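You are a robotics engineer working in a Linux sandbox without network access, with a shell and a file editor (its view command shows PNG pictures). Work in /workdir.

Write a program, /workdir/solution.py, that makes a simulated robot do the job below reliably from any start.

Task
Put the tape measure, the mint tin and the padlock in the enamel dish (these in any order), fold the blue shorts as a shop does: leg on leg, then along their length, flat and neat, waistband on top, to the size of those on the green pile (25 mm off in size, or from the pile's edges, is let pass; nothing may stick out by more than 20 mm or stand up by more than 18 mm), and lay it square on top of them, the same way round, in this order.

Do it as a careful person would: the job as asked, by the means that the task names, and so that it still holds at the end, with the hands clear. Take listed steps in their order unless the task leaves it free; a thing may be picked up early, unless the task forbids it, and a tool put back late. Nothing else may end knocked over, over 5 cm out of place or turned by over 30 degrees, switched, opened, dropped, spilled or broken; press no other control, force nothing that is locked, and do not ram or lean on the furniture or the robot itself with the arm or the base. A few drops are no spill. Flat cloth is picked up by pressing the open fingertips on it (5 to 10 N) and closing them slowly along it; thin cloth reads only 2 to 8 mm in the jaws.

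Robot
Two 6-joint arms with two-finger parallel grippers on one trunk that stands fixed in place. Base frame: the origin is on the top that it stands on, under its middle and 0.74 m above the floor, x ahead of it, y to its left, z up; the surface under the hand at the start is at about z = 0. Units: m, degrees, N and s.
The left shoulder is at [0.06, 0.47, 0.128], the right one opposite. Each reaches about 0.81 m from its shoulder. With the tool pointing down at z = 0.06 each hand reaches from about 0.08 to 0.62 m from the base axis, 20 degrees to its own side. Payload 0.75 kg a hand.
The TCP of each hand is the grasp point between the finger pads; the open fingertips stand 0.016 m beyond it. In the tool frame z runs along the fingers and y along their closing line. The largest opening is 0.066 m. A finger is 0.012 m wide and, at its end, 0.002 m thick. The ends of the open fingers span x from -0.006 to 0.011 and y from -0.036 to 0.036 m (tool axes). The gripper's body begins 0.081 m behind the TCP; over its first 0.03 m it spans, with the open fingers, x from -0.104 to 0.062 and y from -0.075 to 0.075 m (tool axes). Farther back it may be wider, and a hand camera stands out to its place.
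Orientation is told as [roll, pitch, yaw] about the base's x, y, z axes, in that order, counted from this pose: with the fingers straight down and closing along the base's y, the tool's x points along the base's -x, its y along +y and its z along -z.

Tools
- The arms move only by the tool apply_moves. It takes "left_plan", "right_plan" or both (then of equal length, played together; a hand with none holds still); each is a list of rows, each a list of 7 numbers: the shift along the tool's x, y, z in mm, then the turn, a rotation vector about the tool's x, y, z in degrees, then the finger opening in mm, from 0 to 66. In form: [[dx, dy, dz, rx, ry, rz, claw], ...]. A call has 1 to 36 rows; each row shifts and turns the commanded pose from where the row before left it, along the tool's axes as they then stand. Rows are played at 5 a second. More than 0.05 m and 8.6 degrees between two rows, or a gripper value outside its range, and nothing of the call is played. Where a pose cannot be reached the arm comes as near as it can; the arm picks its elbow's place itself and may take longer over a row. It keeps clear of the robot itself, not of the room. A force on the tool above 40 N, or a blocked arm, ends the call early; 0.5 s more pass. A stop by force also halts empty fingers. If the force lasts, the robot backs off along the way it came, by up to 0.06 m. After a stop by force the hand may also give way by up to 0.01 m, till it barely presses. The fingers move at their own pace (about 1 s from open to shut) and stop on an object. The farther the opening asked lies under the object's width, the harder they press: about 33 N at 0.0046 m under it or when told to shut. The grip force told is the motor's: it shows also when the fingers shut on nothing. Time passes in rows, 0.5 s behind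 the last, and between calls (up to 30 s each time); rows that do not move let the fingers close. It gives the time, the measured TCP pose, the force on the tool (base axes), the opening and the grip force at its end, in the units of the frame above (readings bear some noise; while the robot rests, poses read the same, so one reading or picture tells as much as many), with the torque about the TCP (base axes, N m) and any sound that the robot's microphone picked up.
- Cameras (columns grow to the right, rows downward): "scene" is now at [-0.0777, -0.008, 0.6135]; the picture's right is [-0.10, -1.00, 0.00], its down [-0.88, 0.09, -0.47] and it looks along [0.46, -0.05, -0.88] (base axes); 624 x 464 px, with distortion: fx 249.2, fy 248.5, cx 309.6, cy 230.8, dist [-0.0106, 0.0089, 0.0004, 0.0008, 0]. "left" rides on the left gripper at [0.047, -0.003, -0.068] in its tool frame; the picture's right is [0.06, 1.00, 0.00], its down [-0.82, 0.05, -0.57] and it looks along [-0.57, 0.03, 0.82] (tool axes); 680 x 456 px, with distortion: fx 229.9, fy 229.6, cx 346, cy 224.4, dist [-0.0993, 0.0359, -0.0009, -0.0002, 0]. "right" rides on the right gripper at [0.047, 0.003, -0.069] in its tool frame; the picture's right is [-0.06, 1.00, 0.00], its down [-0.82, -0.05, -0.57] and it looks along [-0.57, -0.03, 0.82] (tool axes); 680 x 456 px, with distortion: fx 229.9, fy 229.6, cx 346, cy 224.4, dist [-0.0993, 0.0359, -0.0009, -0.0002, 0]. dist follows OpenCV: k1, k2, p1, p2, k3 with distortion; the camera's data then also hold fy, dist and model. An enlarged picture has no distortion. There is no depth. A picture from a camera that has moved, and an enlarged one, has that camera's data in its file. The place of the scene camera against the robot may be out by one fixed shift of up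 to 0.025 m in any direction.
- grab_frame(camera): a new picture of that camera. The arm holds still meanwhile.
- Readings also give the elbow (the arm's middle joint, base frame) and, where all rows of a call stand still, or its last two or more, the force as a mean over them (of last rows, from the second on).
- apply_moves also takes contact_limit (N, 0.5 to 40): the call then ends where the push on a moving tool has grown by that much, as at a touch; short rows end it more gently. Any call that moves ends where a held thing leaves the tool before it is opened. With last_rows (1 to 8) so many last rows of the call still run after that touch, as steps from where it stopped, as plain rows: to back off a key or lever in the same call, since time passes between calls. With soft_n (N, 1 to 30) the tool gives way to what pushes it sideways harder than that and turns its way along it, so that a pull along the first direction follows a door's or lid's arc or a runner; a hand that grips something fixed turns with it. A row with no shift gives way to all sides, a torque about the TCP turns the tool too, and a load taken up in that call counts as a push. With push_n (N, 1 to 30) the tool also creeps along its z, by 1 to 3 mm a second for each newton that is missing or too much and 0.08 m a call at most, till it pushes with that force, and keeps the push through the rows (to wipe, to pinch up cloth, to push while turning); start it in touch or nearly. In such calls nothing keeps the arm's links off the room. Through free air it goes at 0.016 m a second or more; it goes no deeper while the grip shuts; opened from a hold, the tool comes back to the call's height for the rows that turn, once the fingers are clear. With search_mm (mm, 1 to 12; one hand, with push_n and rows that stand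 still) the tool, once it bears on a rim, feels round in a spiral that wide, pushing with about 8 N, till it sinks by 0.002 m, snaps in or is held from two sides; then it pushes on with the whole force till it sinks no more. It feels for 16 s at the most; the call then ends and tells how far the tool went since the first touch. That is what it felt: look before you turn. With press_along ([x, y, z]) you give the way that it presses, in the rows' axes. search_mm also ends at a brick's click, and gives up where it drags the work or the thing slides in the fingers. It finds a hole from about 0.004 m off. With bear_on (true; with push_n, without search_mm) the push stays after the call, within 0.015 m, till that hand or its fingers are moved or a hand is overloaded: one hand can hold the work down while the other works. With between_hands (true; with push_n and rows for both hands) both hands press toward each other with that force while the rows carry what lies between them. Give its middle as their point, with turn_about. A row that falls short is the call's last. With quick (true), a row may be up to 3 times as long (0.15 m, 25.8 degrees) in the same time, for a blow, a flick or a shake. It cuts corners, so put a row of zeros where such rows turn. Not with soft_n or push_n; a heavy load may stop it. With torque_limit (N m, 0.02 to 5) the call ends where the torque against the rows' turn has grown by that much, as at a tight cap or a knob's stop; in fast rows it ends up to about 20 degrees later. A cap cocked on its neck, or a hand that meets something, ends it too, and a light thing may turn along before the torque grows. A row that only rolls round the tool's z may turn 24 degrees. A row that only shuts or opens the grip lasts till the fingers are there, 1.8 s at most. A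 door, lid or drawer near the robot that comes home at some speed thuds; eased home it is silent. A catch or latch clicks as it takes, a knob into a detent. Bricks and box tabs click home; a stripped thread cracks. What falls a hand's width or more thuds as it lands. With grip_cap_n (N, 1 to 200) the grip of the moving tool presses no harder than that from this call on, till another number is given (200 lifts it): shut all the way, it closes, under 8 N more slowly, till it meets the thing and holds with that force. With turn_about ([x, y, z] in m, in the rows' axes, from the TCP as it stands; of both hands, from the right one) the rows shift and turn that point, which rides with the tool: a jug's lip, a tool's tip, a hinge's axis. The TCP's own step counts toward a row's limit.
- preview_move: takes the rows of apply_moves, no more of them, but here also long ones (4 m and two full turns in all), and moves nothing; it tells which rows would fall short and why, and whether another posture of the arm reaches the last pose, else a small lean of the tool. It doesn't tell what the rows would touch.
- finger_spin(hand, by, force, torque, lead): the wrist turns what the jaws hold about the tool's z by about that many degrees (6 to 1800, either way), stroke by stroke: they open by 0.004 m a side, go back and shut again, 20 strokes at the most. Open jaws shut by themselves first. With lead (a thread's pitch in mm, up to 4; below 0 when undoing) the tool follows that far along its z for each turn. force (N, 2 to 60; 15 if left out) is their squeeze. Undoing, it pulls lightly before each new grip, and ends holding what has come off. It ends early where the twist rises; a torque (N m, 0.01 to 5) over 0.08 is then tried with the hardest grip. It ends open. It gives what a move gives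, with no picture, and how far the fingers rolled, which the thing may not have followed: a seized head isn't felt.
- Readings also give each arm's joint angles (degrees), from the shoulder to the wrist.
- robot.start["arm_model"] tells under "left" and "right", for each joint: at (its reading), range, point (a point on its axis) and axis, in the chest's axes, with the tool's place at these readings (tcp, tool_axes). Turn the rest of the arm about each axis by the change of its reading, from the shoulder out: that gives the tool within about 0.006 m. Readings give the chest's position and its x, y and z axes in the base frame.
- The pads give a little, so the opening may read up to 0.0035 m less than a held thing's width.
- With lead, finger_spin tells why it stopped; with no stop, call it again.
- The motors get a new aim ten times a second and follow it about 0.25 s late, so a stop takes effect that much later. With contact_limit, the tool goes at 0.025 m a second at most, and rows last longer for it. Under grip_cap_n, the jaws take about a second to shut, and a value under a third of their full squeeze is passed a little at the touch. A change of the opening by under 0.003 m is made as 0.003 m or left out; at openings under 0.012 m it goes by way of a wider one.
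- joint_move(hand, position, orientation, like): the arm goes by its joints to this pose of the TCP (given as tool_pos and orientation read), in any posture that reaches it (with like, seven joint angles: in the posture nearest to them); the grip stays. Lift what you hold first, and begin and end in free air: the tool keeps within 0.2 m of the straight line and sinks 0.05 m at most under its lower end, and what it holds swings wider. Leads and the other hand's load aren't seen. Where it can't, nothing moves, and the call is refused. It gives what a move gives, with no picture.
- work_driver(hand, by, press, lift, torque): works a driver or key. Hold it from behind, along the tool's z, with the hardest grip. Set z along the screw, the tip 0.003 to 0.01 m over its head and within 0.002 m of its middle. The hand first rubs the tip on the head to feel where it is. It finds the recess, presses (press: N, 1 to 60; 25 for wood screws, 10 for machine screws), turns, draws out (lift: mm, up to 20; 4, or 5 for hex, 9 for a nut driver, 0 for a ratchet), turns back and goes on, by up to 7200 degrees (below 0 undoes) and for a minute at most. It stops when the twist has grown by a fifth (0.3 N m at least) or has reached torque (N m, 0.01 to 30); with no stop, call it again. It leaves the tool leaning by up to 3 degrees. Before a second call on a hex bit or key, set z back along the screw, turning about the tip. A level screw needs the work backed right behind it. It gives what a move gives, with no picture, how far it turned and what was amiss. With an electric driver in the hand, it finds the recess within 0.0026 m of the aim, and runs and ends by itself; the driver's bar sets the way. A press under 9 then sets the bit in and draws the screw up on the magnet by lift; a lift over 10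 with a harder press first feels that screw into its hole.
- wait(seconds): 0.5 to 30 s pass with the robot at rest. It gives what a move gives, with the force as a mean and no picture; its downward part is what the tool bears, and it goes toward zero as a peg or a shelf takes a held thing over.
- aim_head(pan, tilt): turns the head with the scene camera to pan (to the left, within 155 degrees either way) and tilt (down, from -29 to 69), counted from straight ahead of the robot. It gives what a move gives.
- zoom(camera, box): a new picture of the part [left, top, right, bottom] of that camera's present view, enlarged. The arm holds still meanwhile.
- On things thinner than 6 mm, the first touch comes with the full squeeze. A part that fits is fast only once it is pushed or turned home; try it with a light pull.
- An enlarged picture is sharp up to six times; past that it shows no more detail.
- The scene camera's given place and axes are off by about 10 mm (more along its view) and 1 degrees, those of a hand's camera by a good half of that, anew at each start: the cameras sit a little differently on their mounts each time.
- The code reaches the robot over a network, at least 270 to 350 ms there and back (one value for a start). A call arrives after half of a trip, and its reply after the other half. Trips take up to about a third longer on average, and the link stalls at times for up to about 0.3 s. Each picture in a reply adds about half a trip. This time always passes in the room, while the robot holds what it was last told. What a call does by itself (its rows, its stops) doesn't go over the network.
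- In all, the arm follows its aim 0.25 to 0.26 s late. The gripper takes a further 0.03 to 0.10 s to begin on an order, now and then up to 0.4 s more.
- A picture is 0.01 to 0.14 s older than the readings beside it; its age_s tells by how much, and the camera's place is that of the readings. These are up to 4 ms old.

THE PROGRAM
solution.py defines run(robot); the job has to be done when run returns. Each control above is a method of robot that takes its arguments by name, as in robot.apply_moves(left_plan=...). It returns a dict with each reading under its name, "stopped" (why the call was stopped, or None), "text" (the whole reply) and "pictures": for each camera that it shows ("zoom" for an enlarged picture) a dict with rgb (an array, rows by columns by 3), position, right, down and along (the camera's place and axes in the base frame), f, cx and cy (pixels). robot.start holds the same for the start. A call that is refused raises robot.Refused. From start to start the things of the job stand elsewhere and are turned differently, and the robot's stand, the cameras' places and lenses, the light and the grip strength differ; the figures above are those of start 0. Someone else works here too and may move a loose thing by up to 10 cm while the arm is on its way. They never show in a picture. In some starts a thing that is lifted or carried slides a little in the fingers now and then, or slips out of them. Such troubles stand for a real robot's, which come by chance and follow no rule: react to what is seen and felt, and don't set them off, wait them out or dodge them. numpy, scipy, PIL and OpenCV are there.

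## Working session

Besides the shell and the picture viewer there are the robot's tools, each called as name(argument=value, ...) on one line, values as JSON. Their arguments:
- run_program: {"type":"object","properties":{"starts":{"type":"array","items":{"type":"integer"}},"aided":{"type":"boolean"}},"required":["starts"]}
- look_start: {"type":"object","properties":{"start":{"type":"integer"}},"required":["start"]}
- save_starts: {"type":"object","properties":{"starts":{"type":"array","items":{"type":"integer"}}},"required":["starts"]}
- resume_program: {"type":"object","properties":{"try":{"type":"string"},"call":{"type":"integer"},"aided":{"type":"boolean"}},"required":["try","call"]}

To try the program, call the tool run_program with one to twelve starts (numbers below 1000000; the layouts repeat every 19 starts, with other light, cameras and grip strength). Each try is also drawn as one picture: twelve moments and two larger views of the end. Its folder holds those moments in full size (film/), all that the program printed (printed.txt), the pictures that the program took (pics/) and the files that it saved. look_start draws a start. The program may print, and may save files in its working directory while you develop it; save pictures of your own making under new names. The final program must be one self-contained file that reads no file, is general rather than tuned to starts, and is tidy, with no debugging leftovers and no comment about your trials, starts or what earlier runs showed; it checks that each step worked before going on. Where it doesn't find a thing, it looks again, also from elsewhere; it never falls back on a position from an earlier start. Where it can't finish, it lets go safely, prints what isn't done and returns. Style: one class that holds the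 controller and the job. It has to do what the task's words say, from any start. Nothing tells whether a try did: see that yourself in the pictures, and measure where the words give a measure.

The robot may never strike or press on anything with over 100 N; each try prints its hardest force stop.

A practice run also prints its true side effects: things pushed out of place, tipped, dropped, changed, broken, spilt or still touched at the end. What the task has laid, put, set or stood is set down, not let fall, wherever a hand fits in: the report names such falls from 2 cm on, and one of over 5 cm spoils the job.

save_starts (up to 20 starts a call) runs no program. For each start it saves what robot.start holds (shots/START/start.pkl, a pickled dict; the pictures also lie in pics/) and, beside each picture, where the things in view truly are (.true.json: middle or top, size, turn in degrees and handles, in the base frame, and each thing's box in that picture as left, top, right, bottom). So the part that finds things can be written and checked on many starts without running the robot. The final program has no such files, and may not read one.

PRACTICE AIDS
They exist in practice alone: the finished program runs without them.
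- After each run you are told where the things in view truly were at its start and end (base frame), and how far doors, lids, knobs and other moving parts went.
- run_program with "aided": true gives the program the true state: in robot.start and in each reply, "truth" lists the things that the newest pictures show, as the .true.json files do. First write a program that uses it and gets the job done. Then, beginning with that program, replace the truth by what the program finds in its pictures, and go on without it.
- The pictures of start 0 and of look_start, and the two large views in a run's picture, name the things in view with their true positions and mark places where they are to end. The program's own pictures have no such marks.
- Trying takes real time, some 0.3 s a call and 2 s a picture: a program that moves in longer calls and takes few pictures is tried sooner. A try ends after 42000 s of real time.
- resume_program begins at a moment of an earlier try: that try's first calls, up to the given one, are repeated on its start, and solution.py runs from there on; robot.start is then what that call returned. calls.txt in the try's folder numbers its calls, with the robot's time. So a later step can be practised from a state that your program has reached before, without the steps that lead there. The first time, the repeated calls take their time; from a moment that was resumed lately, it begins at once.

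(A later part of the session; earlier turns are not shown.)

```bash
cd /workdir && cat src/10_head.py src/20_ctrl.py
```

```text
"""Put three small things in the dish, then spread, fold and stack the blue shorts."""
from collections import namedtuple
from itertools import product

import cv2
import numpy as np
from scipy import ndimage
from scipy.optimize import least_squares
from scipy.spatial import cKDTree
from scipy.spatial.transform import Rotation as Rot

HANDS = ("left", "right")
SIDE = {"left": 1, "right": -1}
OTHER = {"left": "right", "right": "left"}
SHOULDER = {h: np.array([0.06, 0.47 * SIDE[h], 0.128]) for h in HANDS}
UPPER_ARM, FOREARM, WRIST = 0.3058, 0.300, 0.200
FINGERS_DOWN = np.diag([-1.0, 1.0, -1.0])
TIP = 0.016
UP = np.array([0.0, 0.0, 1.0])
ROW_S = 0.2
REST_POSTURE = {"left": [-49, -20, 0, 110, 0, 92, -80], "right": [-11, -19, 0, 97, 0, 103, -42]}

# Colour, size (across the grip, along it, height) and corner radius.
DISH_SIZE, DISH_FLOOR = (0.160, 0.125, 0.025), 0.004
LOOKS = {
    "padlock": ("yellow", (0.036, 0.032, 0.016), 0.003),
    "mint tin": ("mint", (0.036, 0.058, 0.018), 0.005),
    "tape measure": ("yellow", (0.046, 0.046, 0.020), 0.012),
    "dish": ("red", DISH_SIZE, 0.025),
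}
# Places in the dish: along it, across it, and the direction of the grip.
SLOTS = {"padlock": (-0.016, -0.027, 90), "mint tin": (0.041, 0.0, 0), "tape measure": (-0.030, 0.024, 0)}

# Outlines of the shorts, counted from the middle of the waist: along the legs, and to the left.
LENGTH = 0.48
SIDE_SEAM = np.array([(0, 0.187), (0.045, 0.187), (0.085, 0.212), (0.16, 0.244), (0.22, 0.263),
                      (0.278, 0.278), (0.36, 0.293), (LENGTH, 0.308)])
INSEAM = np.array([(LENGTH, 0.05), (0.29, 0)])
LEG_ON_LEG = np.vstack([SIDE_SEAM, INSEAM, (0, 0)])
FLAT = np.vstack([LEG_ON_LEG[:-1], LEG_ON_LEG[-3::-1] * (1, -1)])
FOLDED_LENGTH = 0.278
FOLDED = np.array([(0, 0), (0, 0.193), (0.045, 0.193), (0.083, 0.212), (0.088, 0.315), (0.22, 0.298),
                   (FOLDED_LENGTH, 0.280), (FOLDED_LENGTH, 0)])
PILE_TOP = 0.032
EDGE_STEP = 0.004
FOLD_AT = 0.275
# How far a hand follows its outer finger while they close on an edge.
CLOSING_SHIFT = 0.013
# The pile's middle, how far from there its weight rests, and the stretches of its sides that can be pushed.
PILE_MIDDLE, PILE_SPREAD = np.array([0.139, 0.150]), 0.135
PILE_RIGHT, PILE_LEFT = np.array([(0.045, 0), (0.233, 0)]), np.array([(0.235, 0.296), (0.120, 0.311)])
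# Places of the pile: clear of the spread shorts, and within reach of both hands.
PILE_ASIDE, PILE_AT_HAND = (np.array([0.221, 0.430]), 0), (np.array([0.182, 0.198]), -10)
# Where the hands end when they lay the shorts out.
NEAR, SPREAD_LANE, FOLDING_LANE = 0.135, 0.04, 0.11
# The pull that stretches them, how fast each newton of it parts the hands, and the widest hold.
TENSION, CREEP, WIDEST = 7, 0.0056, 0.56
COMB = lambda edge: [(edge - 0.05, 0.04), (edge - 0.16, 0.10), (0.32, 0.18)]

# Where to pinch, the hand's turn, its opening, and the side of the fingers on which the cloth lies (0 for both).
Grip = namedtuple("Grip", "point yaw opening side", defaults=[54, 0])


class Unfinished(Exception):
    """A step of the job cannot be completed."""


class Setback(Exception):
    """A move with the cloth went wrong, and it has to be looked at again."""


def unit(v):
    v = np.asarray(v, float)
    return v / max(np.linalg.norm(v), 1e-12)


def heading(degrees):
    return np.array([np.cos(np.radians(degrees)), np.sin(np.radians(degrees))])


def bearing(v):
    return np.degrees(np.arctan2(v[1], v[0]))


def wrap(degrees, period=360):
    return (degrees + period / 2) % period - period / 2


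def turned(points, degrees):
    c, s = heading(degrees)
    return np.asarray(points, float) @ np.array([[c, s], [-s, c]])


def at(xy, z):
    return np.array([xy[0], xy[1], z], float)


def tool_axes(yaw, lean=0.0, toward=0.0):
    """Fingers down and turned by yaw, then leaned so that they point toward a bearing."""
    axis = at(heading(toward - 90), 0)
    turn = Rot.from_rotvec(np.radians(lean) * axis) * Rot.from_euler("z", yaw, degrees=True)
    return turn.as_matrix() @ FINGERS_DOWN


def project(pic, points):
    local = (np.reshape(points, (-1, 3)) - pic["position"]) @ pic["axes"].T
    flat = local[:, :2] / np.maximum(local[:, 2:], 1e-3)
    r2 = np.minimum((flat ** 2).sum(1, keepdims=True), 9)
    return flat * (1 + pic["dist"][0] * r2 + pic["dist"][1] * r2 ** 2) * pic["focal"] + pic["centre"]


def on_plane(pic, pixels, z=0.0):
    """Where the rays through these pixels meet the level z."""
    bent = flat = (np.reshape(pixels, (-1, 2)) - pic["centre"]) / pic["focal"]
    for _ in range(6):
        r2 = (flat ** 2).sum(1, keepdims=True)
        flat = bent / (1 + pic["dist"][0] * r2 + pic["dist"][1] * r2 ** 2)
    rays = np.c_[flat, np.ones(len(flat))] @ pic["axes"]
    return (pic["position"] + rays * ((z - pic["position"][2]) / rays[:, 2])[:, None])[:, :2]


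def colour_mask(rgb, colour):
    """Pixels of a colour, in a picture that is balanced so that the table is white."""
    r, g, b = np.moveaxis(rgb + 0.02, -1, 0)
    rules = {
        "blue": lambda: (b > 1.33 * r) & (b > 1.12 * g),
        "red": lambda: (r > 1.7 * g) & (g < 1.45 * b),
        "yellow": lambda: (r > 1.9 * b) & (g > 1.5 * b) & (r > g),
        "mint": lambda: (g > 1.35 * r) & (g > 0.97 * b) & (b > r),
        "olive": lambda: (g > 1.17 * b) & (g > 1.02 * r) & (r > b),
        "table": lambda: (g > 0.55) & (abs(r - b) < 0.2 * g),
    }
    return cv2.morphologyEx(rules[colour]().astype(np.uint8), cv2.MORPH_OPEN, np.ones((3, 3)))


def outlines(mask):
    """Outer contours of a mask, the largest first."""
    found = cv2.findContours(mask, cv2.RETR_EXTERNAL, cv2.CHAIN_APPROX_NONE)[0]
    return [c[:, 0] for c in sorted(found, key=cv2.contourArea, reverse=True) if len(c) > 12]


def area(points):
    return cv2.contourArea(np.float32(points))


def centroid(outline):
    moments = cv2.moments(np.float32(outline) * 1000)
    return np.array([moments["m10"], moments["m01"]]) / max(moments["m00"], 1) / 1000


def depth_in(outline, point):
    """How far a point lies inside an outline; negative outside it."""
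    return cv2.pointPolygonTest(np.float32(outline), (float(point[0]), float(point[1])), True)


def distance(a, b):
    return np.linalg.norm(np.subtract(a, b), axis=-1)


def placed(points, place):
    """Points of a thing's own frame in the base frame; place is its origin and turn."""
    return place[0] + turned(points, place[1])


def within(points, place):
    return turned(np.subtract(points, place[0]), -place[1])


def resampled(outline):
    """An outline as evenly spaced points, counterclockwise."""
    closed = np.vstack([outline, outline[:1]])
    run = np.r_[0, np.cumsum(distance(closed[1:], closed[:-1]))]
    points = np.array([np.interp(np.arange(0, run[-1], EDGE_STEP), run, c) for c in closed.T]).T
    return points if cv2.contourArea(np.float32(points), True) > 0 else points[::-1]


def inward(edge, span):
    """For each point of an edge, the direction into the shape."""
    chord = np.roll(edge, -span, 0) - np.roll(edge, span, 0)
    return turned(chord / np.maximum(distance(chord, 0), 1e-9)[:, None], 90)


def fit_shape(edge, shape):
    """The place of a shape that suits an edge best, and the widest gaps that remain."""
    model = resampled(shape)
    model_tree, edge_tree = cKDTree(model), cKDTree(edge)
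    fits = []
    for yaw in (-30, 0, 30):
        place = centroid(edge) - turned(centroid(model), yaw), yaw
        for _ in range(16):
            (out, nearest), (back, seen) = model_tree.query(within(edge, place)), edge_tree.query(placed(model, place))
            gaps, own, real = np.r_[out, back], np.r_[model[nearest], model], np.r_[edge, edge[seen]]
            weight = 1 / (0.005 + gaps)
            own_mean, real_mean = weight @ own / weight.sum(), weight @ real / weight.sum()
            m = (own - own_mean).T * weight @ (real - real_mean)
            yaw = bearing((m[0, 0] + m[1, 1], m[0, 1] - m[1, 0]))
            place = real_mean - turned(own_mean, yaw), yaw
        fits.append((gaps.mean(), place, np.percentile(gaps, 97)))
    return min(fits, key=lambda fit: fit[0])[1:]


def pushed(place, spot, goal):
    """The turn of the pile once a spot of it has been pushed straight to a goal."""
    arm, step = spot - PILE_MIDDLE, goal - placed(spot, place)
    trail = (arm @ arm + PILE_SPREAD ** 2) / np.linalg.norm(arm)
    lag = np.radians(wrap(bearing(step) - bearing(arm) - place[1]))
    return place[1] + np.degrees(lag - 2 * np.arctan(np.tan(lag / 2) * np.exp(-np.linalg.norm(step) / trail)))


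class Job:
    """The controller of both arms and the job that it does."""

    def __init__(self, robot):
        self.robot = robot
        self.reading = robot.start
        self.aim = {h: self.pose(h) for h in HANDS}
        self.claw = {h: 1000 * self.width(h) for h in HANDS}
        self.camera_error = np.zeros(6)
        self.overview = None
        self.far_edge = None
        self.dish = None
        self.pile = None
        self.last_hold = None

    # ---- Arms ----

    def pose(self, hand):
        turn = Rot.from_euler("xyz", self.reading[hand + "_orientation"], degrees=True)
        return np.array(self.reading[hand + "_tool_pos"]), turn.as_matrix() @ FINGERS_DOWN

    def width(self, hand):
        return self.reading[hand + "_grip_width"]

    @staticmethod
    def outward(hand, point):
        return bearing(np.asarray(point)[:2] - SHOULDER[hand][:2])

    def natural(self, hand, point, lean=0.0):
        out = self.outward(hand, point)
        return tool_axes(out, lean, out)

    @staticmethod
    def joints(hand, point, axes):
        """Joint angles in radians, counted from the arm stretched straight up."""
        wrist = point - WRIST * axes[:, 2] - SHOULDER[hand]
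        span = np.clip(np.linalg.norm(wrist), 0.05, UPPER_ARM + FOREARM - 1e-6)
        elbow = np.pi - np.arccos((UPPER_ARM ** 2 + FOREARM ** 2 - span ** 2) / (2 * UPPER_ARM * FOREARM))
        lift = np.arctan2(np.hypot(*wrist[:2]), wrist[2]) - np.arcsin(FOREARM * np.sin(elbow) / span)
        swing = np.arctan2(wrist[1], wrist[0])
        m = Rot.from_euler("ZY", [swing, lift + elbow]).as_matrix().T @ axes
        return np.array([swing, lift, elbow, np.arctan2(m[1, 2], m[0, 2]),
                         np.arccos(np.clip(m[2, 2], -1, 1)), np.arctan2(m[2, 1], -m[2, 0])])

    @staticmethod
    def slack(hand, point, axes):
        """How much farther the arm could stretch in this pose."""
        return UPPER_ARM + FOREARM - 0.010 - np.linalg.norm(point - WRIST * axes[:, 2] - SHOULDER[hand])

    @staticmethod
    def pitched(yaw, pitch, roll=0.0):
        return tool_axes(yaw, pitch, yaw) @ Rot.from_euler("x", roll, degrees=True).as_matrix()

    def lean_to_reach(self, hand, point, yaw, most_pitch):
        """The least pitch about the closing line, and roll across it, that reach a point."""
        leans = sorted(((pitch, roll) for pitch in range(-most_pitch, most_pitch + 1, 4) for roll in range(-20, 21, 2)),
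                       key=lambda lean: abs(lean[0]) + 6 * abs(lean[1]))
        return next((lean for lean in leans if self.slack(hand, point, self.pitched(yaw, *lean)) > 0), None)

    def play(self, paths, **options):
        """Send paths of (point, axes, claw) as rows; False if the robot stopped them."""
        for first in range(0, len(next(iter(paths.values()))), 36):
            plans = {}
            for hand, path in paths.items():
                plans[hand + "_plan"] = rows = []
                for point, axes, claw in path[first:first + 36]:
                    last, last_axes = self.aim[hand]
                    turn = Rot.from_matrix(last_axes.T @ axes).as_rotvec(degrees=True)
                    row = [*(1000 * (point - last) @ last_axes), *turn, np.clip(claw, 0, 66)]
                    rows.append([float(v) for v in row])
                    self.aim[hand], self.claw[hand] = (point, axes), claw
            self.reading = self.robot.apply_moves(**plans, **options)
            if self.reading["stopped"] or "out of reach" in self.reading["text"]:
                for hand in paths:
                    self.aim[hand] = self.pose(hand)
                return False
        return True

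    def move(self, *legs, **options):
        """Go through legs of {hand: (point, axes, claw)}, where None keeps a value.

        A leg may also give its "speed" and its least number of "rows".
        """
        hands = [h for h in HANDS if any(h in leg for leg in legs)]
        state = {h: (*self.aim[h], self.claw[h]) for h in hands}
        paths = {h: [] for h in hands}
        for leg in legs:
            goal = {h: [old if new is None else np.asarray(new, float)
                        for old, new in zip(state[h], leg.get(h, [None] * 3))] for h in hands}
            turn = {h: Rot.from_matrix(goal[h][1] @ state[h][1].T).as_rotvec() for h in hands}
            rows = leg.get("rows", 1)
            for h in hands:
                rows = max(rows, np.linalg.norm(goal[h][0] - state[h][0]) / (leg.get("speed", 0.2) * ROW_S),
                           np.degrees(np.linalg.norm(turn[h])) / 7)
            for t in np.linspace(0, 1, int(np.ceil(rows)) + 1)[1:]:
                for h in hands:
                    point, axes, claw = state[h]
                    point, axes = point + t * (goal[h][0] - point), Rot.from_rotvec(t * turn[h]).as_matrix() @ axes
                    point = point + min(self.slack(h, point, axes), 0) * unit(point - WRIST * axes[:, 2] - SHOULDER[h])
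                    paths[h].append((point, axes, claw + t * (goal[h][2] - claw)))
            state = goal
        return self.play(paths, **options)

    def step(self, hand, point=None, axes=None, claw=None, **leg):
        return self.move({hand: (point, axes, claw), **leg})

    def rest_pose(self, hand):
        point = np.array([0.22, 0.66, 0.24] if hand == "left" else [0.30, -0.52, 0.30])
        return point, tool_axes(-30 * SIDE[hand])

    def leaving(self, hands):
        """The legs in which the hands let go of any cloth and rise."""
        loosen = {h: (None, None, 36) for h in hands if self.claw[h] == 0}
        rise = {h: (at(self.aim[h][0], max(self.aim[h][0][2], 0.13)), None, None) for h in hands}
        return [loosen, rise] if loosen else [rise]

    def park(self, *hands):
        """Raise the hands and take them out of the scene camera's view of the table."""
        self.move(*self.leaving(hands))
        for hand in hands:
            point, axes = self.rest_pose(hand)
            turn = Rot.from_matrix(axes @ FINGERS_DOWN).as_euler("xyz", degrees=True)
            try:
                self.reading = self.robot.joint_move(hand=hand, position=point.tolist(), orientation=turn.tolist(),
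                                                     like=REST_POSTURE[hand])
                self.aim[hand] = self.pose(hand) if self.reading["stopped"] else (point, axes)
            except self.robot.Refused:
                self.step(hand, point, axes)

    # ---- Cameras ----

    def picture(self, raw, scene=True):
        """A picture with its camera model, corrected by the calibration."""
        error = self.camera_error if scene else np.zeros(6)
        axes = np.array([raw["right"], raw["down"], raw["along"]], float)
        return {"raw": raw, "position": raw["position"] + error[:3],
                "axes": Rot.from_rotvec(error[3:]).apply(axes),
                "focal": np.array([raw["f"], raw.get("fy", raw["f"])]),
                "centre": np.array([raw["cx"], raw["cy"]]), "dist": raw.get("dist", np.zeros(5))}

    def balanced(self, pic):
        """Add the picture's colours, scaled so that the table in it is white."""
        rgb = cv2.GaussianBlur(pic["raw"]["rgb"].astype(np.float32), (0, 0), 0.8)
        sample = rgb[::3, ::3].reshape(-1, 3)
        least = sample.min(1)
        pale = (least > 0.7 * np.percentile(least, 97)) & (sample.max(1) < 250)
        pic["rgb"] = rgb / np.maximum(np.median(sample[pale] if pale.any() else sample, axis=0), 1)
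        return pic

    def frame(self, camera):
        raw = self.robot.grab_frame(camera=camera)["pictures"][camera]
        return self.balanced(self.picture(raw, camera == "scene"))

    def look(self, centre, half_x, half_y):
        """An enlarged scene picture of the level rectangle around a point."""
        corners = [np.add(centre, (a * half_x, b * half_y, 0)) for a in (-1, 1) for b in (-1, 1)]
        pixels = project(self.overview, corners)
        size = np.array(self.overview["raw"]["rgb"].shape[1::-1])
        low = np.clip(pixels.min(0), 0, size - 40)
        high = np.clip(pixels.max(0), low + 40, size)
        reply = self.robot.zoom(camera="scene", box=[int(v) for v in (*low, *high)])
        return self.balanced(self.picture(reply["pictures"]["zoom"]))

    def sight_fingertip(self, hand):
        """The picture, place and pixel of the shut fingers' outermost corner, if it shows clearly."""
        point, axes = self.pose(hand)
        pic = self.look(point, 0.10, 0.11)
        bright = pic["rgb"].max(2)
        dark = (bright < 1.5 * np.percentile(bright, 12)).astype(np.uint8)
        shapes = outlines(cv2.morphologyEx(dark, cv2.MORPH_OPEN, np.ones((3, 3))))
        if not shapes:
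            return None
        corners = np.array([point + axes @ (x, y, TIP) for x in (-0.006, 0.006) for y in (-0.002, 0.002)])
        pixels = project(pic, corners)
        along = unit(pixels.mean(0) - project(pic, point)[0])
        scale = pic["focal"][0] / np.linalg.norm(point - pic["position"])
        edge = shapes[0][np.linalg.norm(shapes[0] - pixels.mean(0), axis=1) < 0.06 * scale]
        if not len(edge):
            return None
        reach = edge @ along
        pixel = edge[reach > reach.max() - 0.0007 * scale].mean(0)
        ring = pixel + 0.010 * scale * np.array([heading(a) for a in range(0, 360, 6)])
        around = ndimage.map_coordinates(bright, ring.T[::-1], order=1, mode="nearest")
        if not 0.08 < np.mean(around < 1.8 * np.percentile(bright, 12)) < 0.36:
            return None
        return pic["raw"], corners[np.argmax(pixels @ along)], pixel

    def calibrate(self):
        """Find where the scene camera truly is, from the fingertips at known places."""
        self.reading = self.robot.aim_head(pan=5, tilt=52)
        self.overview = self.frame("scene")
        spots = [(0.45, 0.16, 0.125, 0), (0.50, 0.42, 0.09, 0), (0.33, 0.36, 0.11, 0), (0.12, 0.17, 0.125, 38),
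                 (0.40, 0.25, 0.15, 0), (0.42, 0.48, 0.12, 0), (0.14, 0.24, 0.14, 30)]
        sightings = []

        def misses(error):
            self.camera_error = error
            seen = [on_plane(self.picture(raw), pixel, p[2])[0] - p[:2] for raw, p, pixel in sightings]
            return np.r_[np.ravel(seen) / 0.003, error / 0.015]

        for count, (x, y, z, lean) in enumerate(spots, 1):
            places = {h: np.array([x, y * SIDE[h], z]) for h in HANDS}
            self.move({h: (p, self.natural(h, p, lean), 0) for h, p in places.items()})
            sightings += filter(None, [self.sight_fingertip(h) for h in HANDS])
            if count >= 4:
                fit = least_squares(misses, np.zeros(6), loss="soft_l1")
                agreeing = np.sum(np.linalg.norm(misses(fit.x)[:-6].reshape(-1, 2), axis=1) < 2.5)
                if agreeing >= 7:
                    break
        if agreeing < 4:
            raise Unfinished("the scene camera could not be calibrated")
        self.park(*HANDS)
        self.overview = self.frame("scene")
        self.far_edge = self.find_far_edge()

    def find_far_edge(self):
        xs, ys = np.arange(0.45, 0.85, 0.002), np.arange(-0.45, 0.6, 0.02)
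        pixels = project(self.overview, [(x, y, 0) for x in xs for y in ys])
        pale = ndimage.map_coordinates(self.overview["rgb"].min(2), pixels.T[::-1], order=1, mode="nearest")
        profile = np.percentile(pale.reshape(len(xs), -1), 70, axis=1)
        return xs[np.argmin(np.gradient(ndimage.gaussian_filter1d(profile, 2)))]
```

```bash
cd /workdir && sed -n 1,420p src/40_cloth.py
```

```text
    # ---- Handling cloth ----

    def holds(self, hand):
        return self.claw[hand] == 0 and self.width(hand) > 0.0003

    def tip(self, hand):
        point, axes = self.aim[hand]
        return point + TIP * axes[:, 2]

    def felt_tip(self, hand):
        point, axes = self.pose(hand)
        return point + TIP * axes[:, 2]

    def floor(self, point):
        """The height of what the cloth lies on at a point."""
        return PILE_TOP if depth_in(placed(FOLDED, self.pile), point) > -0.008 else 0.0

    def can_pinch(self, hand, point):
        """Whether a point is within reach, on the table and clear of the dish and the robot."""
        return (distance(point, SHOULDER[hand][:2]) < 0.74 and 0.05 < point[0] < self.far_edge - 0.02
                and min(distance(point, SHOULDER[h][:2]) for h in HANDS) > 0.15
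                and distance(point, 0) > 0.11 and self.inset(point, self.dish) < -0.03)

    def bend(self, hand, point, axes):
        """How far the wrist is bent downward, in radians."""
        twist, bend = self.joints(hand, point, axes)[3:5]
        return bend * np.cos(twist)

    def easy(self, hand, point, axes):
        """Whether the arm reaches a pose with its wrist well bent, so that it cannot flip."""
        return self.slack(hand, point, axes) > 0.002 and 0.3 < self.bend(hand, point, axes) < 2.0

    def reaching(self, hand, tip, axes, lean=0):
        """The pose with the fingertips at a point, leaned outward from these axes as nearly as wanted."""
        out = self.outward(hand, tip)
        turns = [tool_axes(0, a, out) @ FINGERS_DOWN @ axes for a in sorted(range(0, 126, 3), key=lambda a: abs(a - lean))]
        poses = [(tip - TIP * turn[:, 2], turn) for turn in turns]
        farthest = max((pose for pose in poses if self.bend(hand, *pose) > 0.13),
                       key=lambda pose: self.slack(hand, *pose), default=poses[0])
        return next((pose for pose in poses if self.easy(hand, *pose)), farthest)

    def level_pinch(self, hand, tip, yaw, pitch=0, roll=0):
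        """The pose nearest to this yaw and pitch that puts both fingertips down about a point."""
        out = self.outward(hand, tip)
        for turn in out + np.linspace(1, 0, 16) * np.clip(wrap(yaw - out), -135, 135):
            for slant in sorted(range(0, 49, 3), key=lambda a: abs(a - pitch)):
                axes = self.pitched(turn, slant, roll * (1 - slant / 48))
                if self.easy(hand, tip - TIP * axes[:, 2], axes):
                    return tip - TIP * axes[:, 2], axes
        return self.reaching(hand, tip, tool_axes(out), 48)

    def yaw(self, hand):
        """The turn of a hand about the vertical, apart from its lean."""
        quaternion = Rot.from_matrix(self.aim[hand][1] @ FINGERS_DOWN).as_quat()
        return wrap(2 * bearing(quaternion[[3, 2]]))

    @staticmethod
    def lean_apart(tips):
        """The lean that keeps the grippers' bodies clear of each other."""
        return min(220 * (0.32 - distance(*tips)), 39) if len(tips) == 2 else 0

    def holding_at(self, stop):
        """The leg that takes the hands to {hand: (fingertip point, yaw)}."""
        lean = self.lean_apart([tip for tip, _ in stop.values()])
        return {h: (*self.reaching(h, np.array(tip), tool_axes(yaw), lean), None) for h, (tip, yaw) in stop.items()}

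    def carry(self, *legs, speed=0.22, **options):
        """Move with the cloth in hand, and make sure that it still is."""
        arrived = self.move(*[leg | {"speed": speed} for leg in legs], **options)
        if not all(self.holds(h) for h in HANDS if h in legs[0]):
            raise Setback("the cloth slipped")
        if not arrived:
            raise Setback(self.reading["stopped"] or "an arm fell short")

    def follow_push(self, hand, way):
        """Bring the aim up to date after the hand has crept along a direction."""
        point = self.pose(hand)[0]
        lead = self.aim[hand][0] - point
        self.aim[hand] = (point + np.clip(lead + (0.004 - lead @ way) * way, -0.011, 0.011), self.aim[hand][1])

    def edge_grip(self, hand, point, deep, opening, yaw=None):
        """A grip with one finger on each side of an edge; deep is the bearing into the cloth."""
        near = self.outward(hand, point) if yaw is None else yaw
        yaw = near + wrap(deep + 90 - near, 180)
        return Grip(point + (opening / 2000 - 0.010) * heading(deep), yaw, opening, np.sign(wrap(deep - yaw)))

    def pinch(self, grips, thickness=0.004, pitch=0):
        """Press the open fingertips on the cloth at {hand: grip} and shut them; False if one is empty."""
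        poses = {}
        for hand, (point, yaw, _, side) in grips.items():
            tip = at(point - 0.002 * heading(self.outward(hand, point)), self.floor(point) + thickness)
            poses[hand] = self.level_pinch(hand, tip, yaw, pitch, -7 * side)
        above = {h: (point + 0.05 * UP - 0.034 * axes[:, 2], axes, grips[h].opening) for h, (point, axes) in poses.items()}
        down = {h: (point, None, None) for h, (point, _) in poses.items()}
        if not self.move(*self.leaving(grips), above | {"speed": 0.24}, down | {"speed": 0.14}):
            raise Setback("the way to the cloth was blocked")
        press = unit(sum(-UP @ axes for _, axes in poses.values()))
        together = all(-UP @ axes @ press > 0.96 for _, axes in poses.values())
        for hands in [list(grips)] if together else [[h] for h in grips]:
            press = unit(sum(-UP @ poses[h][1] for h in hands))
            shut = {h: (poses[h][0] + CLOSING_SHIFT * grips[h].side * at(poses[h][1][:, 1], 0), None, 0) for h in hands}
            if self.move({h: (None, None, None) for h in hands} | {"rows": 2},
                         shut | {"rows": 3 if grips[hands[0]].side else 1}, push_n=7, press_along=press.tolist()):
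                for hand in hands:
                    self.follow_push(hand, poses[hand][1] @ press)
            else:
                self.move({h: (None, None, 0) for h in hands})
        return all(self.holds(h) for h in grips)

    def take(self, grips, edge, **how):
        """Pinch the cloth; a hand that comes up empty tries again, farther inside the outline."""
        for _ in range(3):
            if self.pinch(grips, **how):
                return
            steps = 0.008 * heading(np.arange(0, 360, 15)).T
            grips = {h: grip._replace(point=max(grip.point + steps, key=lambda p: depth_in(edge, p)),
                                      opening=min(grip.opening + 6, 66))
                     for h, grip in grips.items() if not self.holds(h)}
        raise Setback("the fingers came up empty")

    def settle(self, tips, speed=0.08):
        """Take the fingertips to {hand: point}, aiming off by as much as they trail now."""
        goals = {h: tip + self.aim[h][0] - self.pose(h)[0] for h, tip in tips.items()}
        self.move({h: (*self.reaching(h, goal, self.aim[h][1]), None) for h, goal in goals.items()} | {"speed": speed})

    def release(self, tips, ways):
        """Set the cloth down at {hand: point} and stroke its edge out along {hand: bearing}."""
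        self.settle(tips)
        self.move({h: (None, None, 16) for h in tips})
        self.settle({h: tip + at(0.04 * heading(ways[h]), 0) for h, tip in tips.items()})
        self.park(*tips)

    def let_go(self):
        """Lay whatever cloth is still held up across the middle of the table and clear the hands away."""
        holding = [h for h in HANDS if self.holds(h) and self.tip(h)[2] > 0.15][:1]
        self.park(*[h for h in HANDS if h not in holding])
        for hand in holding:
            route = [(0.36, -0.06, 0.62), (0.35, 0.06, 0.34), (0.30, 0.17, 0.05)]
            self.move(*[self.holding_at({hand: ((x, SPREAD_LANE + y * SIDE[hand], z), -70 * SIDE[hand])})
                        for x, y, z in route])
            self.park(hand)

    # ---- Seeing cloth ----

    def edge_in(self, pic):
        """The outline of the largest blue patch, taken to lie on the table and over the pile."""
        shapes = outlines(colour_mask(pic["rgb"], "blue"))
        if not shapes or area(shapes[0]) < 400:
            return None
        pile, points = placed(FOLDED, self.pile), on_plane(pic, shapes[0], 0.005)
        for z in np.linspace(0, PILE_TOP, 7)[1:]:
            raised = on_plane(pic, shapes[0], z + 0.005)
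            borne = np.array([depth_in(pile, p) > 1.3 * (z - PILE_TOP) - 0.015 for p in raised])
            points[borne] = raised[borne]
        return resampled(ndimage.gaussian_filter1d(points, 1.2, axis=0, mode="wrap"))

    def survey(self):
        """The outline of the blue shorts."""
        for _ in range(2):
            edge = self.edge_in(self.frame("scene"))
            if edge is not None:
                low, high = edge.min(0) - 0.04, edge.max(0) + 0.04
                middle = (low + high) / 2
                edge = self.edge_in(self.look(at(middle, self.floor(middle)), *(high - low) / 2))
            if edge is not None:
                return edge
            self.let_go()
        raise Unfinished("the blue shorts were not found")

    def find_pile(self, loaded=False):
        """The place of the pile, from the far and near rims of its silhouette."""
        top = PILE_TOP + (0.018 if loaded else -0.003)
        for look in range(2):
            pic = self.look((0.37, 0.44, 0), 0.25, 0.39) if look == 0 else self.frame("scene")
            mask = colour_mask(pic["rgb"], "olive") | colour_mask(pic["rgb"], "blue") * loaded
            shapes = outlines(cv2.morphologyEx(mask, cv2.MORPH_CLOSE, np.ones((7, 7))))
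            if shapes and area(on_plane(pic, shapes[0])) > 0.6 * area(FOLDED):
                break
        else:
            raise Unfinished("the green pile was not found")
        ways = heading(np.arange(0, 360, 10))
        reach = np.minimum(*[(on_plane(pic, shapes[0], z) @ ways).max(0) for z in (0.004, top)])
        (origin, yaw), _ = fit_shape(resampled(on_plane(pic, shapes[0], top / 2)), FOLDED)
        fit = least_squares(lambda p: (placed(FOLDED, (p[:2], p[2])) @ ways).max(0) - reach, [*origin, yaw],
                            loss="soft_l1", f_scale=0.003, x_scale=[0.01, 0.01, 3])
        self.pile = fit.x[:2], fit.x[2]

    @staticmethod
    def stitching(pic, edge, deep):
        """How clearly the waistband's two rows of stitches run beside each point of an edge."""
        shade = np.log(cv2.GaussianBlur(pic["raw"]["rgb"].astype(np.float32).mean(2), (0, 0), 0.9) + 5)
        strip = np.array([[(a, b) for b in np.arange(-0.021, 0.022, 0.0015)] for a in np.arange(0, 0.070, 0.001)])
        best = np.zeros(len(edge))
        for turn in (-14, -7, 0, 7, 14):
            across = turned(deep, turn)
            grid = edge[:, None, None] + np.einsum("abk,nkj->nabj", strip, np.stack([across, turned(across, 90)], 1))
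            pixels = project(pic, np.insert(grid, 2, 0.005, axis=3))
            tone = ndimage.map_coordinates(shade, pixels.T[::-1], order=1, mode="nearest").reshape(grid.shape[:3])
            tone = ndimage.uniform_filter1d(tone, 5, axis=2)
            before, after = np.roll(tone, 3, 1), np.roll(tone, -3, 1)
            groove = np.clip(np.minimum(before, after) - tone, -0.01, 0.04)
            groove[ndimage.maximum_filter1d(abs(before - after), 7, axis=1) > 0.22] = -0.01
            line = ndimage.maximum_filter1d(groove, 3, axis=1).mean(2)
            line -= np.maximum(np.median(line[:, 8:64], axis=1), 0)[:, None]
            second = ndimage.maximum_filter1d(line, 13, axis=1)
            best = np.maximum(best, np.minimum(line[:, 9:26], second[:, 39:56]).max(1))
        return best

    def stitching_along(self, edge):
        """Look closely for stitches along all of an edge."""
        score, deep, unseen = np.zeros(len(edge)), inward(edge, 5), np.ones(len(edge), bool)
        while unseen.sum() > 12:
            rest = edge[unseen]
            first = rest[np.argmax(rest[:, 1])]
            part = unseen & (abs(edge - first) < (0.26, 0.26)).all(1)
            covered = np.vstack([edge[part], edge[part] + 0.06 * deep[part]])
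            low, high = covered.min(0) - 0.02, covered.max(0) + 0.02
            score[part] = self.stitching(self.look(at((low + high) / 2, 0), *(high - low) / 2), edge[part], deep[part])
            unseen &= ~part
        return score

    def find_waistband(self, edge):
        """The two ends of the straight stretch of the outline along which the waistband runs."""
        size = len(edge)
        total = np.cumsum(np.tile(np.minimum(self.stitching_along(edge), 0.016) - 0.007, 2))
        merit, first, count = max((total[i + n] - total[i], i, n) for i in range(size) for n in range(10, 100))
        if merit < 0.15:
            return None
        edge = np.roll(edge, size // 2 - first - count // 2, 0)
        seed = edge[size // 2 - count // 2:][:count]
        own = within(edge, (seed.mean(0), bearing(seed[count // 2:].mean(0) - seed[:count // 2].mean(0))))
        stretches = ndimage.label(abs(own[:, 1]) < 0.04)[0]
        straight = stretches == stretches[size // 2]
        return [edge[straight][np.argmax(own[straight] @ (end, -1))] for end in (-1, 1)]

    # ---- Spreading ----

    def abreast(self, x, z, span, lane=SPREAD_LANE):
        return self.holding_at({h: ((x, lane + SIDE[h] * span / 2, z), -90 * SIDE[h]) for h in HANDS})

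    def span(self):
        return distance(*map(self.tip, HANDS))

    def stretch(self, *legs):
        """Carry the cloth while the hands creep apart until it is taut."""
        turns = [(h, leg[h][1]) for leg in legs for h in HANDS]
        apart = unit(sum(SIDE[h] * axes[1] for h, axes in turns))
        self.carry(*legs, push_n=TENSION, press_along=apart.tolist())
        for hand in HANDS:
            self.follow_push(hand, self.aim[hand][1] @ apart)

    def hang(self):
        """Raise both hands and part them until the cloth is taut; gives how far it hangs down."""
        x, z = 0.40, 0.52
        rise = {h: (at(self.tip(h), 0.14), self.yaw(h)) for h in HANDS}
        self.carry(self.holding_at(rise), self.abreast(x, z, self.span()))
        for gain in (0.055, 0.10, 0.14, 0.14):
            before = self.span()
            gain = min(gain, WIDEST - before)
            if gain > 0.03:
                self.stretch(self.abreast(x, z, before) | {"rows": gain / (CREEP * TENSION * ROW_S)})
            if self.span() < before + 0.75 * gain:
                break
        pic, drops = self.frame("scene"), np.arange(0, LENGTH - 0.012, 0.005)
        across = SPREAD_LANE + np.linspace(-0.4, 0.4, 21) * self.span()
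        pixels = project(pic, [(x, y, z - drop) for y in across for drop in drops])
        blue = ndimage.map_coordinates(colour_mask(pic["rgb"], "blue"), pixels.T[::-1], order=0)
        return drops[blue.reshape(len(across), -1).any(0)].max(initial=0.2)

    def lay_out(self, drop):
        """Sweep the hanging cloth onto the table, drawing it toward the robot."""
        span, near = self.span(), np.clip(0.54 - drop, NEAR, 0.18)
        far = min(0.61, near + drop + 0.16)
        route = [(far, drop + 0.03), (far - 0.05, drop - 0.01), (far - 0.13, drop - 0.04), (near + 0.09, 0.10)]
        self.carry(*[self.abreast(x, z, span) for x, z in route], self.abreast(near, 0.015, min(span, 0.52)))
        self.park(*HANDS)

    def lay_flat(self):
        """Lower the shorts by the waist behind the table and draw them over its edge, which opens the legs."""
        span, lane, edge = self.span(), FOLDING_LANE, self.far_edge
        self.carry(self.abreast(0.68, 0.50, span - 0.02, 0), self.abreast(edge + 0.10, 0.30, span - 0.02, 0),
                   self.abreast(edge + 0.06, 0.07, span - 0.01, lane))
        self.stretch(*[self.abreast(x, z, span, lane) for x, z in COMB(edge)])
        self.carry(*[self.abreast(x, z, self.span(), lane) for x, z in [(NEAR + 0.08, 0.11), (NEAR, 0.009)]])
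        self.park(*HANDS)

    def share_out(self, points):
        """Two points as a grip for each hand, facing each other; None if the hands cannot take them."""
        for left, right in sorted([points, points[::-1]], key=lambda pair: pair[1][1]):
            if self.can_pinch("left", left) and self.can_pinch("right", right) and unit(left - right)[1] > -0.3:
                return {"left": Grip(left, bearing(right - left)), "right": Grip(right, bearing(left - right))}
        return None

    def end_grips(self, ends):
        """Grips just inside both ends of a run of the outline, or as near to them as the hands reach."""
        along, length = bearing(ends[1] - ends[0]), distance(*ends)
        for first, last in sorted(product(np.arange(0.02, 0.2, 0.03), repeat=2), key=sum):
            grips = self.share_out(placed([(first, 0.02), (length - last, 0.02)], (ends[0], along)))
            if grips and length - first - last > 0.11:
                return grips
        return None

    def wide_grips(self, edge, band):
        """Grips far apart: on the legs if the waistband shows, else across the table or aslant."""
        deep = inward(edge, 8)[::3]
        spots = edge[::3]
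        inside = spots + deep * (0.03 + 0.016 * np.maximum(-deep[:, :1], 0))
        apart = distance(spots[:, None], spots)
        if band:
            bonus = distance(spots[:, None], np.linspace(*band)).min(1)
            merit = apart + 1.2 * (bonus[:, None] + bonus)
        elif self.last_hold:
            merit = apart + 4 * spots[:, :1]
        else:
            merit = (spots @ heading(75))[:, None] + spots @ heading(-75)
        reached = np.array([any(self.can_pinch(h, p) for h in HANDS) and depth_in(edge, p) > 0.018 for p in inside])
        pairs = np.argwhere(reached[:, None] & reached & (apart > 0.17))
        return next(filter(None, (self.share_out(inside[pair]) for pair in sorted(pairs, key=lambda p: -merit[p[0], p[1]]))), None)

    def fetch(self, edge):
        """Bring cloth that only one hand reaches back to the middle of the table."""
        spots = [(h, p) for h in HANDS for p in edge + 0.04 * inward(edge, 8) if self.can_pinch(h, p)]
        if not spots:
            raise Unfinished("the blue shorts are out of reach")
        hand, point = min(spots, key=lambda spot: distance(spot[1], (0.33, 0.1 * SIDE[spot[0]])))
        self.take({hand: Grip(point, self.outward(hand, point))}, edge, thickness=0.012)
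        self.carry(self.holding_at({hand: (at(point, 0.3), self.yaw(hand))}))
        self.let_go()

    def spread(self, edge):
        """One round of taking a better hold, letting the shorts hang out and laying them down.

        A hold by both legs leaves the waistband flat at the far side, and a hold by its ends lays all flat.
        """
        nearly_flat = area(edge) > 0.78 * area(FLAT) and fit_shape(edge, FLAT)[1] < 0.11
        if nearly_flat or self.last_hold == "waist":
            band = [edge[np.argmax(edge @ (-1, 0.6 * side))] for side in (1, -1)]
        else:
            band = area(edge) > 0.27 * area(FLAT) and self.find_waistband(edge)
        enough = 0.17 if self.last_hold == "legs" else 0.27
        grips = (nearly_flat or band and (band[1] - band[0])[1] > enough) and self.end_grips(band)
        hold = "waist" if grips else "legs" if band else "any"
        grips, self.last_hold = grips or self.wide_grips(edge, band), None
        if not grips:
            return self.fetch(edge)
        self.take(grips, edge, pitch=self.lean_apart([grip.point for grip in grips.values()]),
                  thickness=0.004 if hold == "waist" else 0.010)
        drop = self.hang()
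        if hold == "waist" and 0.27 < self.span() < 0.41 and drop > 0.42:
            self.lay_flat()
        else:
            self.lay_out(drop)
        self.last_hold = hold

    # ---- Folding and stacking ----

    @staticmethod
    def sides_at(edge, place, along):
        """How far to the right and to the left the cloth reaches, this far from the waist."""
        own = within(edge, place)
        across = own[abs(own[:, 0] - along) < 0.008, 1]
        if not len(across):
            raise Setback("the shorts do not lie as expected")
        return across.min(), across.max()

    def side_points(self, edge, place, along):
        """The points of the right and the left edge, this far from the waist."""
        return placed([(along, across) for across in self.sides_at(edge, place, along)], place)

    def fold_legs(self, edge, place):
        """Turn the right half over onto the left one, in a low arc that bows toward the hems."""
        for thigh in np.arange(0.42, 0.24, -0.01):
            seams = self.side_points(edge, place, thigh)
            if distance(seams[0], SHOULDER["left"][:2]) < 0.742:
                break
        own = within(edge, place)
        corners = placed([own[np.argmax(own @ (-1, 0.6 * side))] + (0.012, 0) for side in (-1, 1)], place)
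        grips = {"left": self.edge_grip("left", seams[0], place[1] + 50, 36),
                 "right": self.edge_grip("right", corners[0], place[1] + 60, 36, 0)}
        self.take(grips, edge)
        starts = {h: (self.tip(h), self.aim[h][1]) for h in HANDS}
        ends = {"left": (seams[1] + turned((0.008, -0.014), place[1]), tool_axes(place[1] + 20)),
                "right": (corners[1] + turned((0.002, -0.014), place[1]), tool_axes(place[1] + 20))}
        ends = {h: (at(point, self.floor(point) + 0.014), axes) for h, (point, axes) in ends.items()}
        legs = []
        for angle in np.linspace(0, np.pi, 7)[1:]:
            share, leg = (1 - np.cos(angle)) / 2, {}
            for hand in HANDS:
                (start, axes), (goal, last_axes) = starts[hand], ends[hand]
                bow = at(0.10 * heading(place[1]), 0.12 * distance(start, goal))
                turn = Rot.from_rotvec(share * Rot.from_matrix(last_axes @ axes.T).as_rotvec()).as_matrix()
                tip = start + share * (goal + 0.018 * UP - start) + np.sin(angle) * bow
                leg[hand] = (*self.reaching(hand, tip, turn @ axes), None)
            legs.append(leg)
        self.carry(*legs, speed=0.17)
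        self.release({h: goal for h, (goal, _) in ends.items()}, {"left": place[1] + 100, "right": place[1] + 105})

    def push_pile(self, goal):
        """Slide the pile toward a place, with both fingertips against the side of its lowest pair."""
        side = PILE_RIGHT if within(placed(PILE_MIDDLE, goal), self.pile)[1] > PILE_MIDDLE[1] else PILE_LEFT
        spot = min(np.linspace(*side), key=lambda p: abs(pushed(self.pile, p, placed(p, goal)) - goal[1]))
        start, end = placed(spot, self.pile), placed(spot, goal)

        def behind(point, gap, z):
            way = pushed(self.pile, spot, point) + bearing(side[1] - side[0]) + 90
            axes = self.pitched(way + 180, -22)
            return {"left": (at(point - gap * heading(way), z) - TIP * axes[:, 2], axes, 66), "speed": 0.1}

        if self.move(behind(start, 0.035, 0.12) | {"speed": 0.24}, behind(start, 0.025, 0.008)):
            self.move(*[behind(point, 0, 0.012) for point in np.linspace(start, end, 4)], behind(end, 0.035, 0.03))
            self.pile = goal
        self.park("left")

    def slide_pile(self, goal, leeway, loaded=False):
        """Push the pile and look at it until it stands near enough to a place."""
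        for _ in range(5):
            self.find_pile(loaded)
            if distance(*[placed(PILE_MIDDLE, p) for p in (self.pile, goal)]) < leeway and abs(self.pile[1] - goal[1]) < 9:
                return
            self.push_pile(goal)
```

```bash
cd /workdir && sed -n 420,510p src/40_cloth.py; cat src/90_run.py; cat lab4.py; cat dev.py; cat ed.py; cat show.sh
```

```text
            self.push_pile(goal)
        raise Unfinished("the pile could not be slid to its place")

    def draw_aside(self, edge, place):
        """Draw the shorts to the right by their middle fold, to make room for the pile."""
        fold = self.side_points(edge, place, FOLD_AT)[0]
        self.take({"right": self.edge_grip("right", fold, place[1] + 90, 36, 0)}, edge)
        tips = [at(self.tip("right"), 0.035), np.array([NEAR + FOLD_AT - 0.02, self.side_lane() + 0.025, 0.03])]
        self.carry(*[{"right": (*self.reaching("right", tip, tool_axes(-5, 15, 85)), None)} for tip in tips], speed=0.12)
        self.release({"right": at(tips[1], 0.016)}, {"right": -95})

    def side_lane(self):
        """How far to the right the shorts can lie beside the dish."""
        ys = np.arange(-0.19, 0, 0.005)
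        return next(y for y in ys if max(self.inset((x, y), self.dish) for x in np.arange(0.1, 0.6, 0.01)) < -0.05)

    def fold_across(self, edge, place):
        """Lift the shorts by the line of the second fold, so that they hang doubled, and lay them on the pile."""
        waist, hip = (self.side_points(edge, place, along)[0] for along in (0.04, 0.23))
        place = waist, bearing(hip - waist)
        own = within(edge, place)
        place = placed((np.median(own[(own[:, 0] < 0.03) & (abs(own[:, 1] - 0.09) < 0.06), 0]), 0), place), place[1]
        right, left = self.side_points(edge, place, FOLD_AT)
        self.take({"left": self.edge_grip("left", left, place[1] - 90, 50, 0),
                   "right": self.edge_grip("right", right, place[1] + 90, 40, 0)}, edge, thickness=0.005)
        grips = {h: within(self.felt_tip(h)[:2], place) for h in HANDS}

        def over(spot, back, z):
            sag = {h: max(self.aim[h][0][2] - self.pose(h)[0][2] - 0.004, 0) for h in HANDS}
            return {h: (*self.reaching(h, at(placed(grips[h] - (back, 0), spot), z + sag[h]),
                                       tool_axes(spot[1], 25, spot[1] - 90 * SIDE[h])), None) for h in HANDS}

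        landing, high = (placed((-0.008, 0.004), self.pile), self.pile[1]), PILE_TOP + FOLD_AT
        self.carry(over(place, 0.01, 0.15), over(place, 0.08, high + 0.04), speed=0.18)
        self.carry(over(landing, FOLD_AT + 0.015, high + 0.03), speed=0.16)
        self.carry(over(landing, FOLD_AT - 0.05, high - 0.01), over(landing, 0.12, high - 0.13), speed=0.16)
        self.carry(over(landing, 0.04, PILE_TOP + 0.08), over(landing, 0.008, PILE_TOP + 0.04), speed=0.14)
        self.release({h: at(placed(grips[h], landing), PILE_TOP + 0.02) for h in HANDS},
                     {h: landing[1] + 90 * SIDE[h] for h in HANDS})

    def overhang(self, edge):
        """How far the folded shorts reach beyond the pile's near, right, far and left edge."""
        sight = edge - self.overview["position"][:2]
        behind = (inward(edge, 3) * sight).sum(1, keepdims=True) < 0
        own = within(edge - behind * sight * 0.016 / self.overview["position"][2], self.pile)
        return np.r_[-own.min(0), own.max(0) - FOLDED.max(0)]

    def advance(self):
        """Look at the shorts and do the next thing that they need; True once they lie on the pile."""
        edge = self.survey()
        if fit_shape(edge, FOLDED)[1] < 0.04 and abs(self.overhang(edge)).max() < 0.02:
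            return True
        place, misfit = fit_shape(edge, LEG_ON_LEG)
        if misfit < 0.045:
            if self.side_points(edge, place, FOLD_AT)[0][1] > self.side_lane() + 0.035:
                return self.draw_aside(edge, place)
            self.slide_pile(PILE_AT_HAND, 0.022)
            edge = self.survey()
            return self.fold_across(edge, fit_shape(edge, LEG_ON_LEG)[0])
        if placed(PILE_RIGHT, self.pile)[:, 1].min() < PILE_ASIDE[0][1] - 0.03:
            return self.push_pile(PILE_ASIDE)
        place, misfit = fit_shape(edge, FLAT)
        if misfit < 0.05:
            return self.fold_legs(edge, place)
        return self.spread(edge)

    def stack_shorts(self):
        self.find_pile()
        home = self.pile
        for _ in range(30):
            try:
                if self.advance():
                    return self.slide_pile(home, 0.02, loaded=True)
            except Setback as setback:
                print(f"Looking at the shorts again: {setback}.")
                self.let_go()
        raise Unfinished("the shorts did not come out neat")

    def run(self):
        steps = {"the things into the dish": self.fill_dish, "the shorts folded and on the pile": self.stack_shorts}
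        try:
            self.calibrate()
            for name, step in list(steps.items()):
                step()
                del steps[name]
        except (Unfinished, self.robot.Refused) as problem:
            self.let_go()
            print(f"Not done: {', '.join(steps)} ({problem}).")


def run(robot):
    Job(robot).run()
import sys; sys.path.insert(0,'/workdir')
from dev import *
class Dev(Job):
    def carry(s,*a,**k):
        try: super().carry(*a,**k)
        finally:
            hs=[h for h in HANDS if h in a[0]]; m=np.mean([s.tip(h) for h in hs],0); s.look(m-(0,0,m[2]/2),.25,.28)
    def lab(s):
        home=s.pile
        for k in range(2):
            edge=s.survey(); place,m=fit_shape(edge,LEG_ON_LEG); log('== fit',place,m,area(edge)/area(LEG_ON_LEG))
            if m>.06: return
            if k==0: s.draw_aside(edge,place); s.slide_pile(PILE_AT_HAND,.022); log('pile',s.pile)
            else: s.fold_across(edge,place)
        edge=s.survey(); log('== fit',fit_shape(edge,FOLDED),s.overhang(edge))
        s.slide_pile(home,.02,True); log('pile',s.pile,home)
def run(robot):
    try: resume(Dev,robot,'018_start62',117).lab()
    except Exception: log(traceback.format_exc()); print(traceback.format_exc()[-300:])
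"""dev wrapper: logs calls, truth and method results"""
import sys, time, pickle, numpy as np, functools, traceback, os
np.set_printoptions(precision=4,suppress=True,linewidth=220,legacy='1.25')
from job import *
class Spy:
    def __init__(s,robot):
        s._r=robot; s.Refused=robot.Refused; s.start=robot.start; s.t0=time.time(); s.n=0; s.truth={}; s.f=open('calls.pkl','wb'); s.job=None; s.t=0
        s._truth(s.start)
    def _truth(s,r):
        for t in r.get('truth',[]):
            if t['name']!='folded green shorts' or t['centre'][2]>.016: s.truth[t['name']]=t
    def __getattr__(s,name):
        def call(**kw):
            r=getattr(s._r,name)(**kw); s.n+=1; s._truth(r); s.t=r.get('time',s.t)
            pics=sorted(p for p in os.listdir('pics') if p.endswith('png')) if r['pictures'] else []
            pickle.dump(dict(n=s.n,name=name,kw=kw,reply={k:v for k,v in r.items() if k!='pictures'},aim=dict(s.job.aim),state={k:v for k,v in vars(s.job).items() if k not in("robot","reading","overview")},pic=pics[-1] if pics else None,cam=s.job.camera_error),s.f); s.f.flush()
            who=[f.name for f in traceback.extract_stack() if f.filename.endswith(('job.py','solution.py')) and f.name not in('move','play','step','look','frame')][-1]
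            if name=='apply_moves':
                for h in HANDS:
                    if h+'_plan' in kw:
                        p=np.array(r[h+'_tool_pos'])
                        log(f"#{s.n} {r['time']:.1f}|{time.time()-s.t0:.0f} {who} {h[0]} p={np.round(p,3)} e={np.round((p-s.job.aim[h][0])*1000)} F={r[h+'_contact_force']} w={r[h+'_grip_width']*1000:.1f}",r['stopped'] or '')
            elif pics:
                t=s.truth.get('blue shorts'); s.pic=pics[-1]
                log(f"#{s.n} {who} {pics[-1]}",(t['own_corners'],t['neck'],t['lies_open'],t['top_z']) if t and t['top_z']!=.089 else '')
            return r
        return call
LOG=None
def log(*a):
    global LOG
    LOG=LOG or open('log.txt','w'); print(*a,file=LOG,flush=True)
def trace(cls,*names):
    for n in names:
        def w(f,n=n):
            @functools.wraps(f)
            def g(self,*a,**k):
                r=f(self,*a,**k); log('  >',n,[x for x in a if isinstance(x,str)],str(r)[:300].replace('\n',' ')); return r
            return g
        setattr(cls,n,w(getattr(cls,n)))
def make(cls,robot):
    spy=Spy(robot); j=cls(spy); spy.job=j; j.start_no=int(os.getcwd().split('start')[-1].split('_')[0]); return j
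def calls(d):
    out=[]
    with open(d+'/calls.pkl','rb') as f:
        while True:
            try: out.append(pickle.load(f))
            except EOFError: return out
def resume(cls,robot,d,n):
    j=make(cls,robot); j.robot.n=n; c=[c for c in calls('/workdir/runs/'+d) if c['n']==n][0]
    vars(j).update(c['state'])
    if c['name']=='joint_move': h=c['kw']['hand']; j.aim[h]=j.rest_pose(h)
    j.overview=j.frame('scene'); return j
def sub(f,*pairs):
    s=open(f).read()
    for a,b in zip(pairs[::2],pairs[1::2]):
        assert s.count(a)==1,(s.count(a),a)
        s=s.replace(a,b)
    open(f,'w').write(s)
def between(f,a,b,new):
    s=open(f).read(); i=s.index(a); k=s.index(b,i+1) if b else len(s)
    open(f,'w').write(s[:i]+new+s[k:])
# show.sh [DIR]: log and close-ups of a lab run
export OMP_NUM_THREADS=1; date; d=${1:-$(ls -d runs/0* | tail -1)}; r=${d#runs/}; s=${d##*start}
grep -vE "park|scene.png" $d/log.txt | sed -E 's/ +/ /g; s/array//g' | cut -c1-190
python pick.py v/a.png ${C:-4} ${W:-480} ${r%%_*} $(grep -E "^#[0-9]+ \w+ [0-9]+_(zoom|left|right).png" $d/log.txt | sed -E "s/^#([0-9]+).*/$s#\1/")
```

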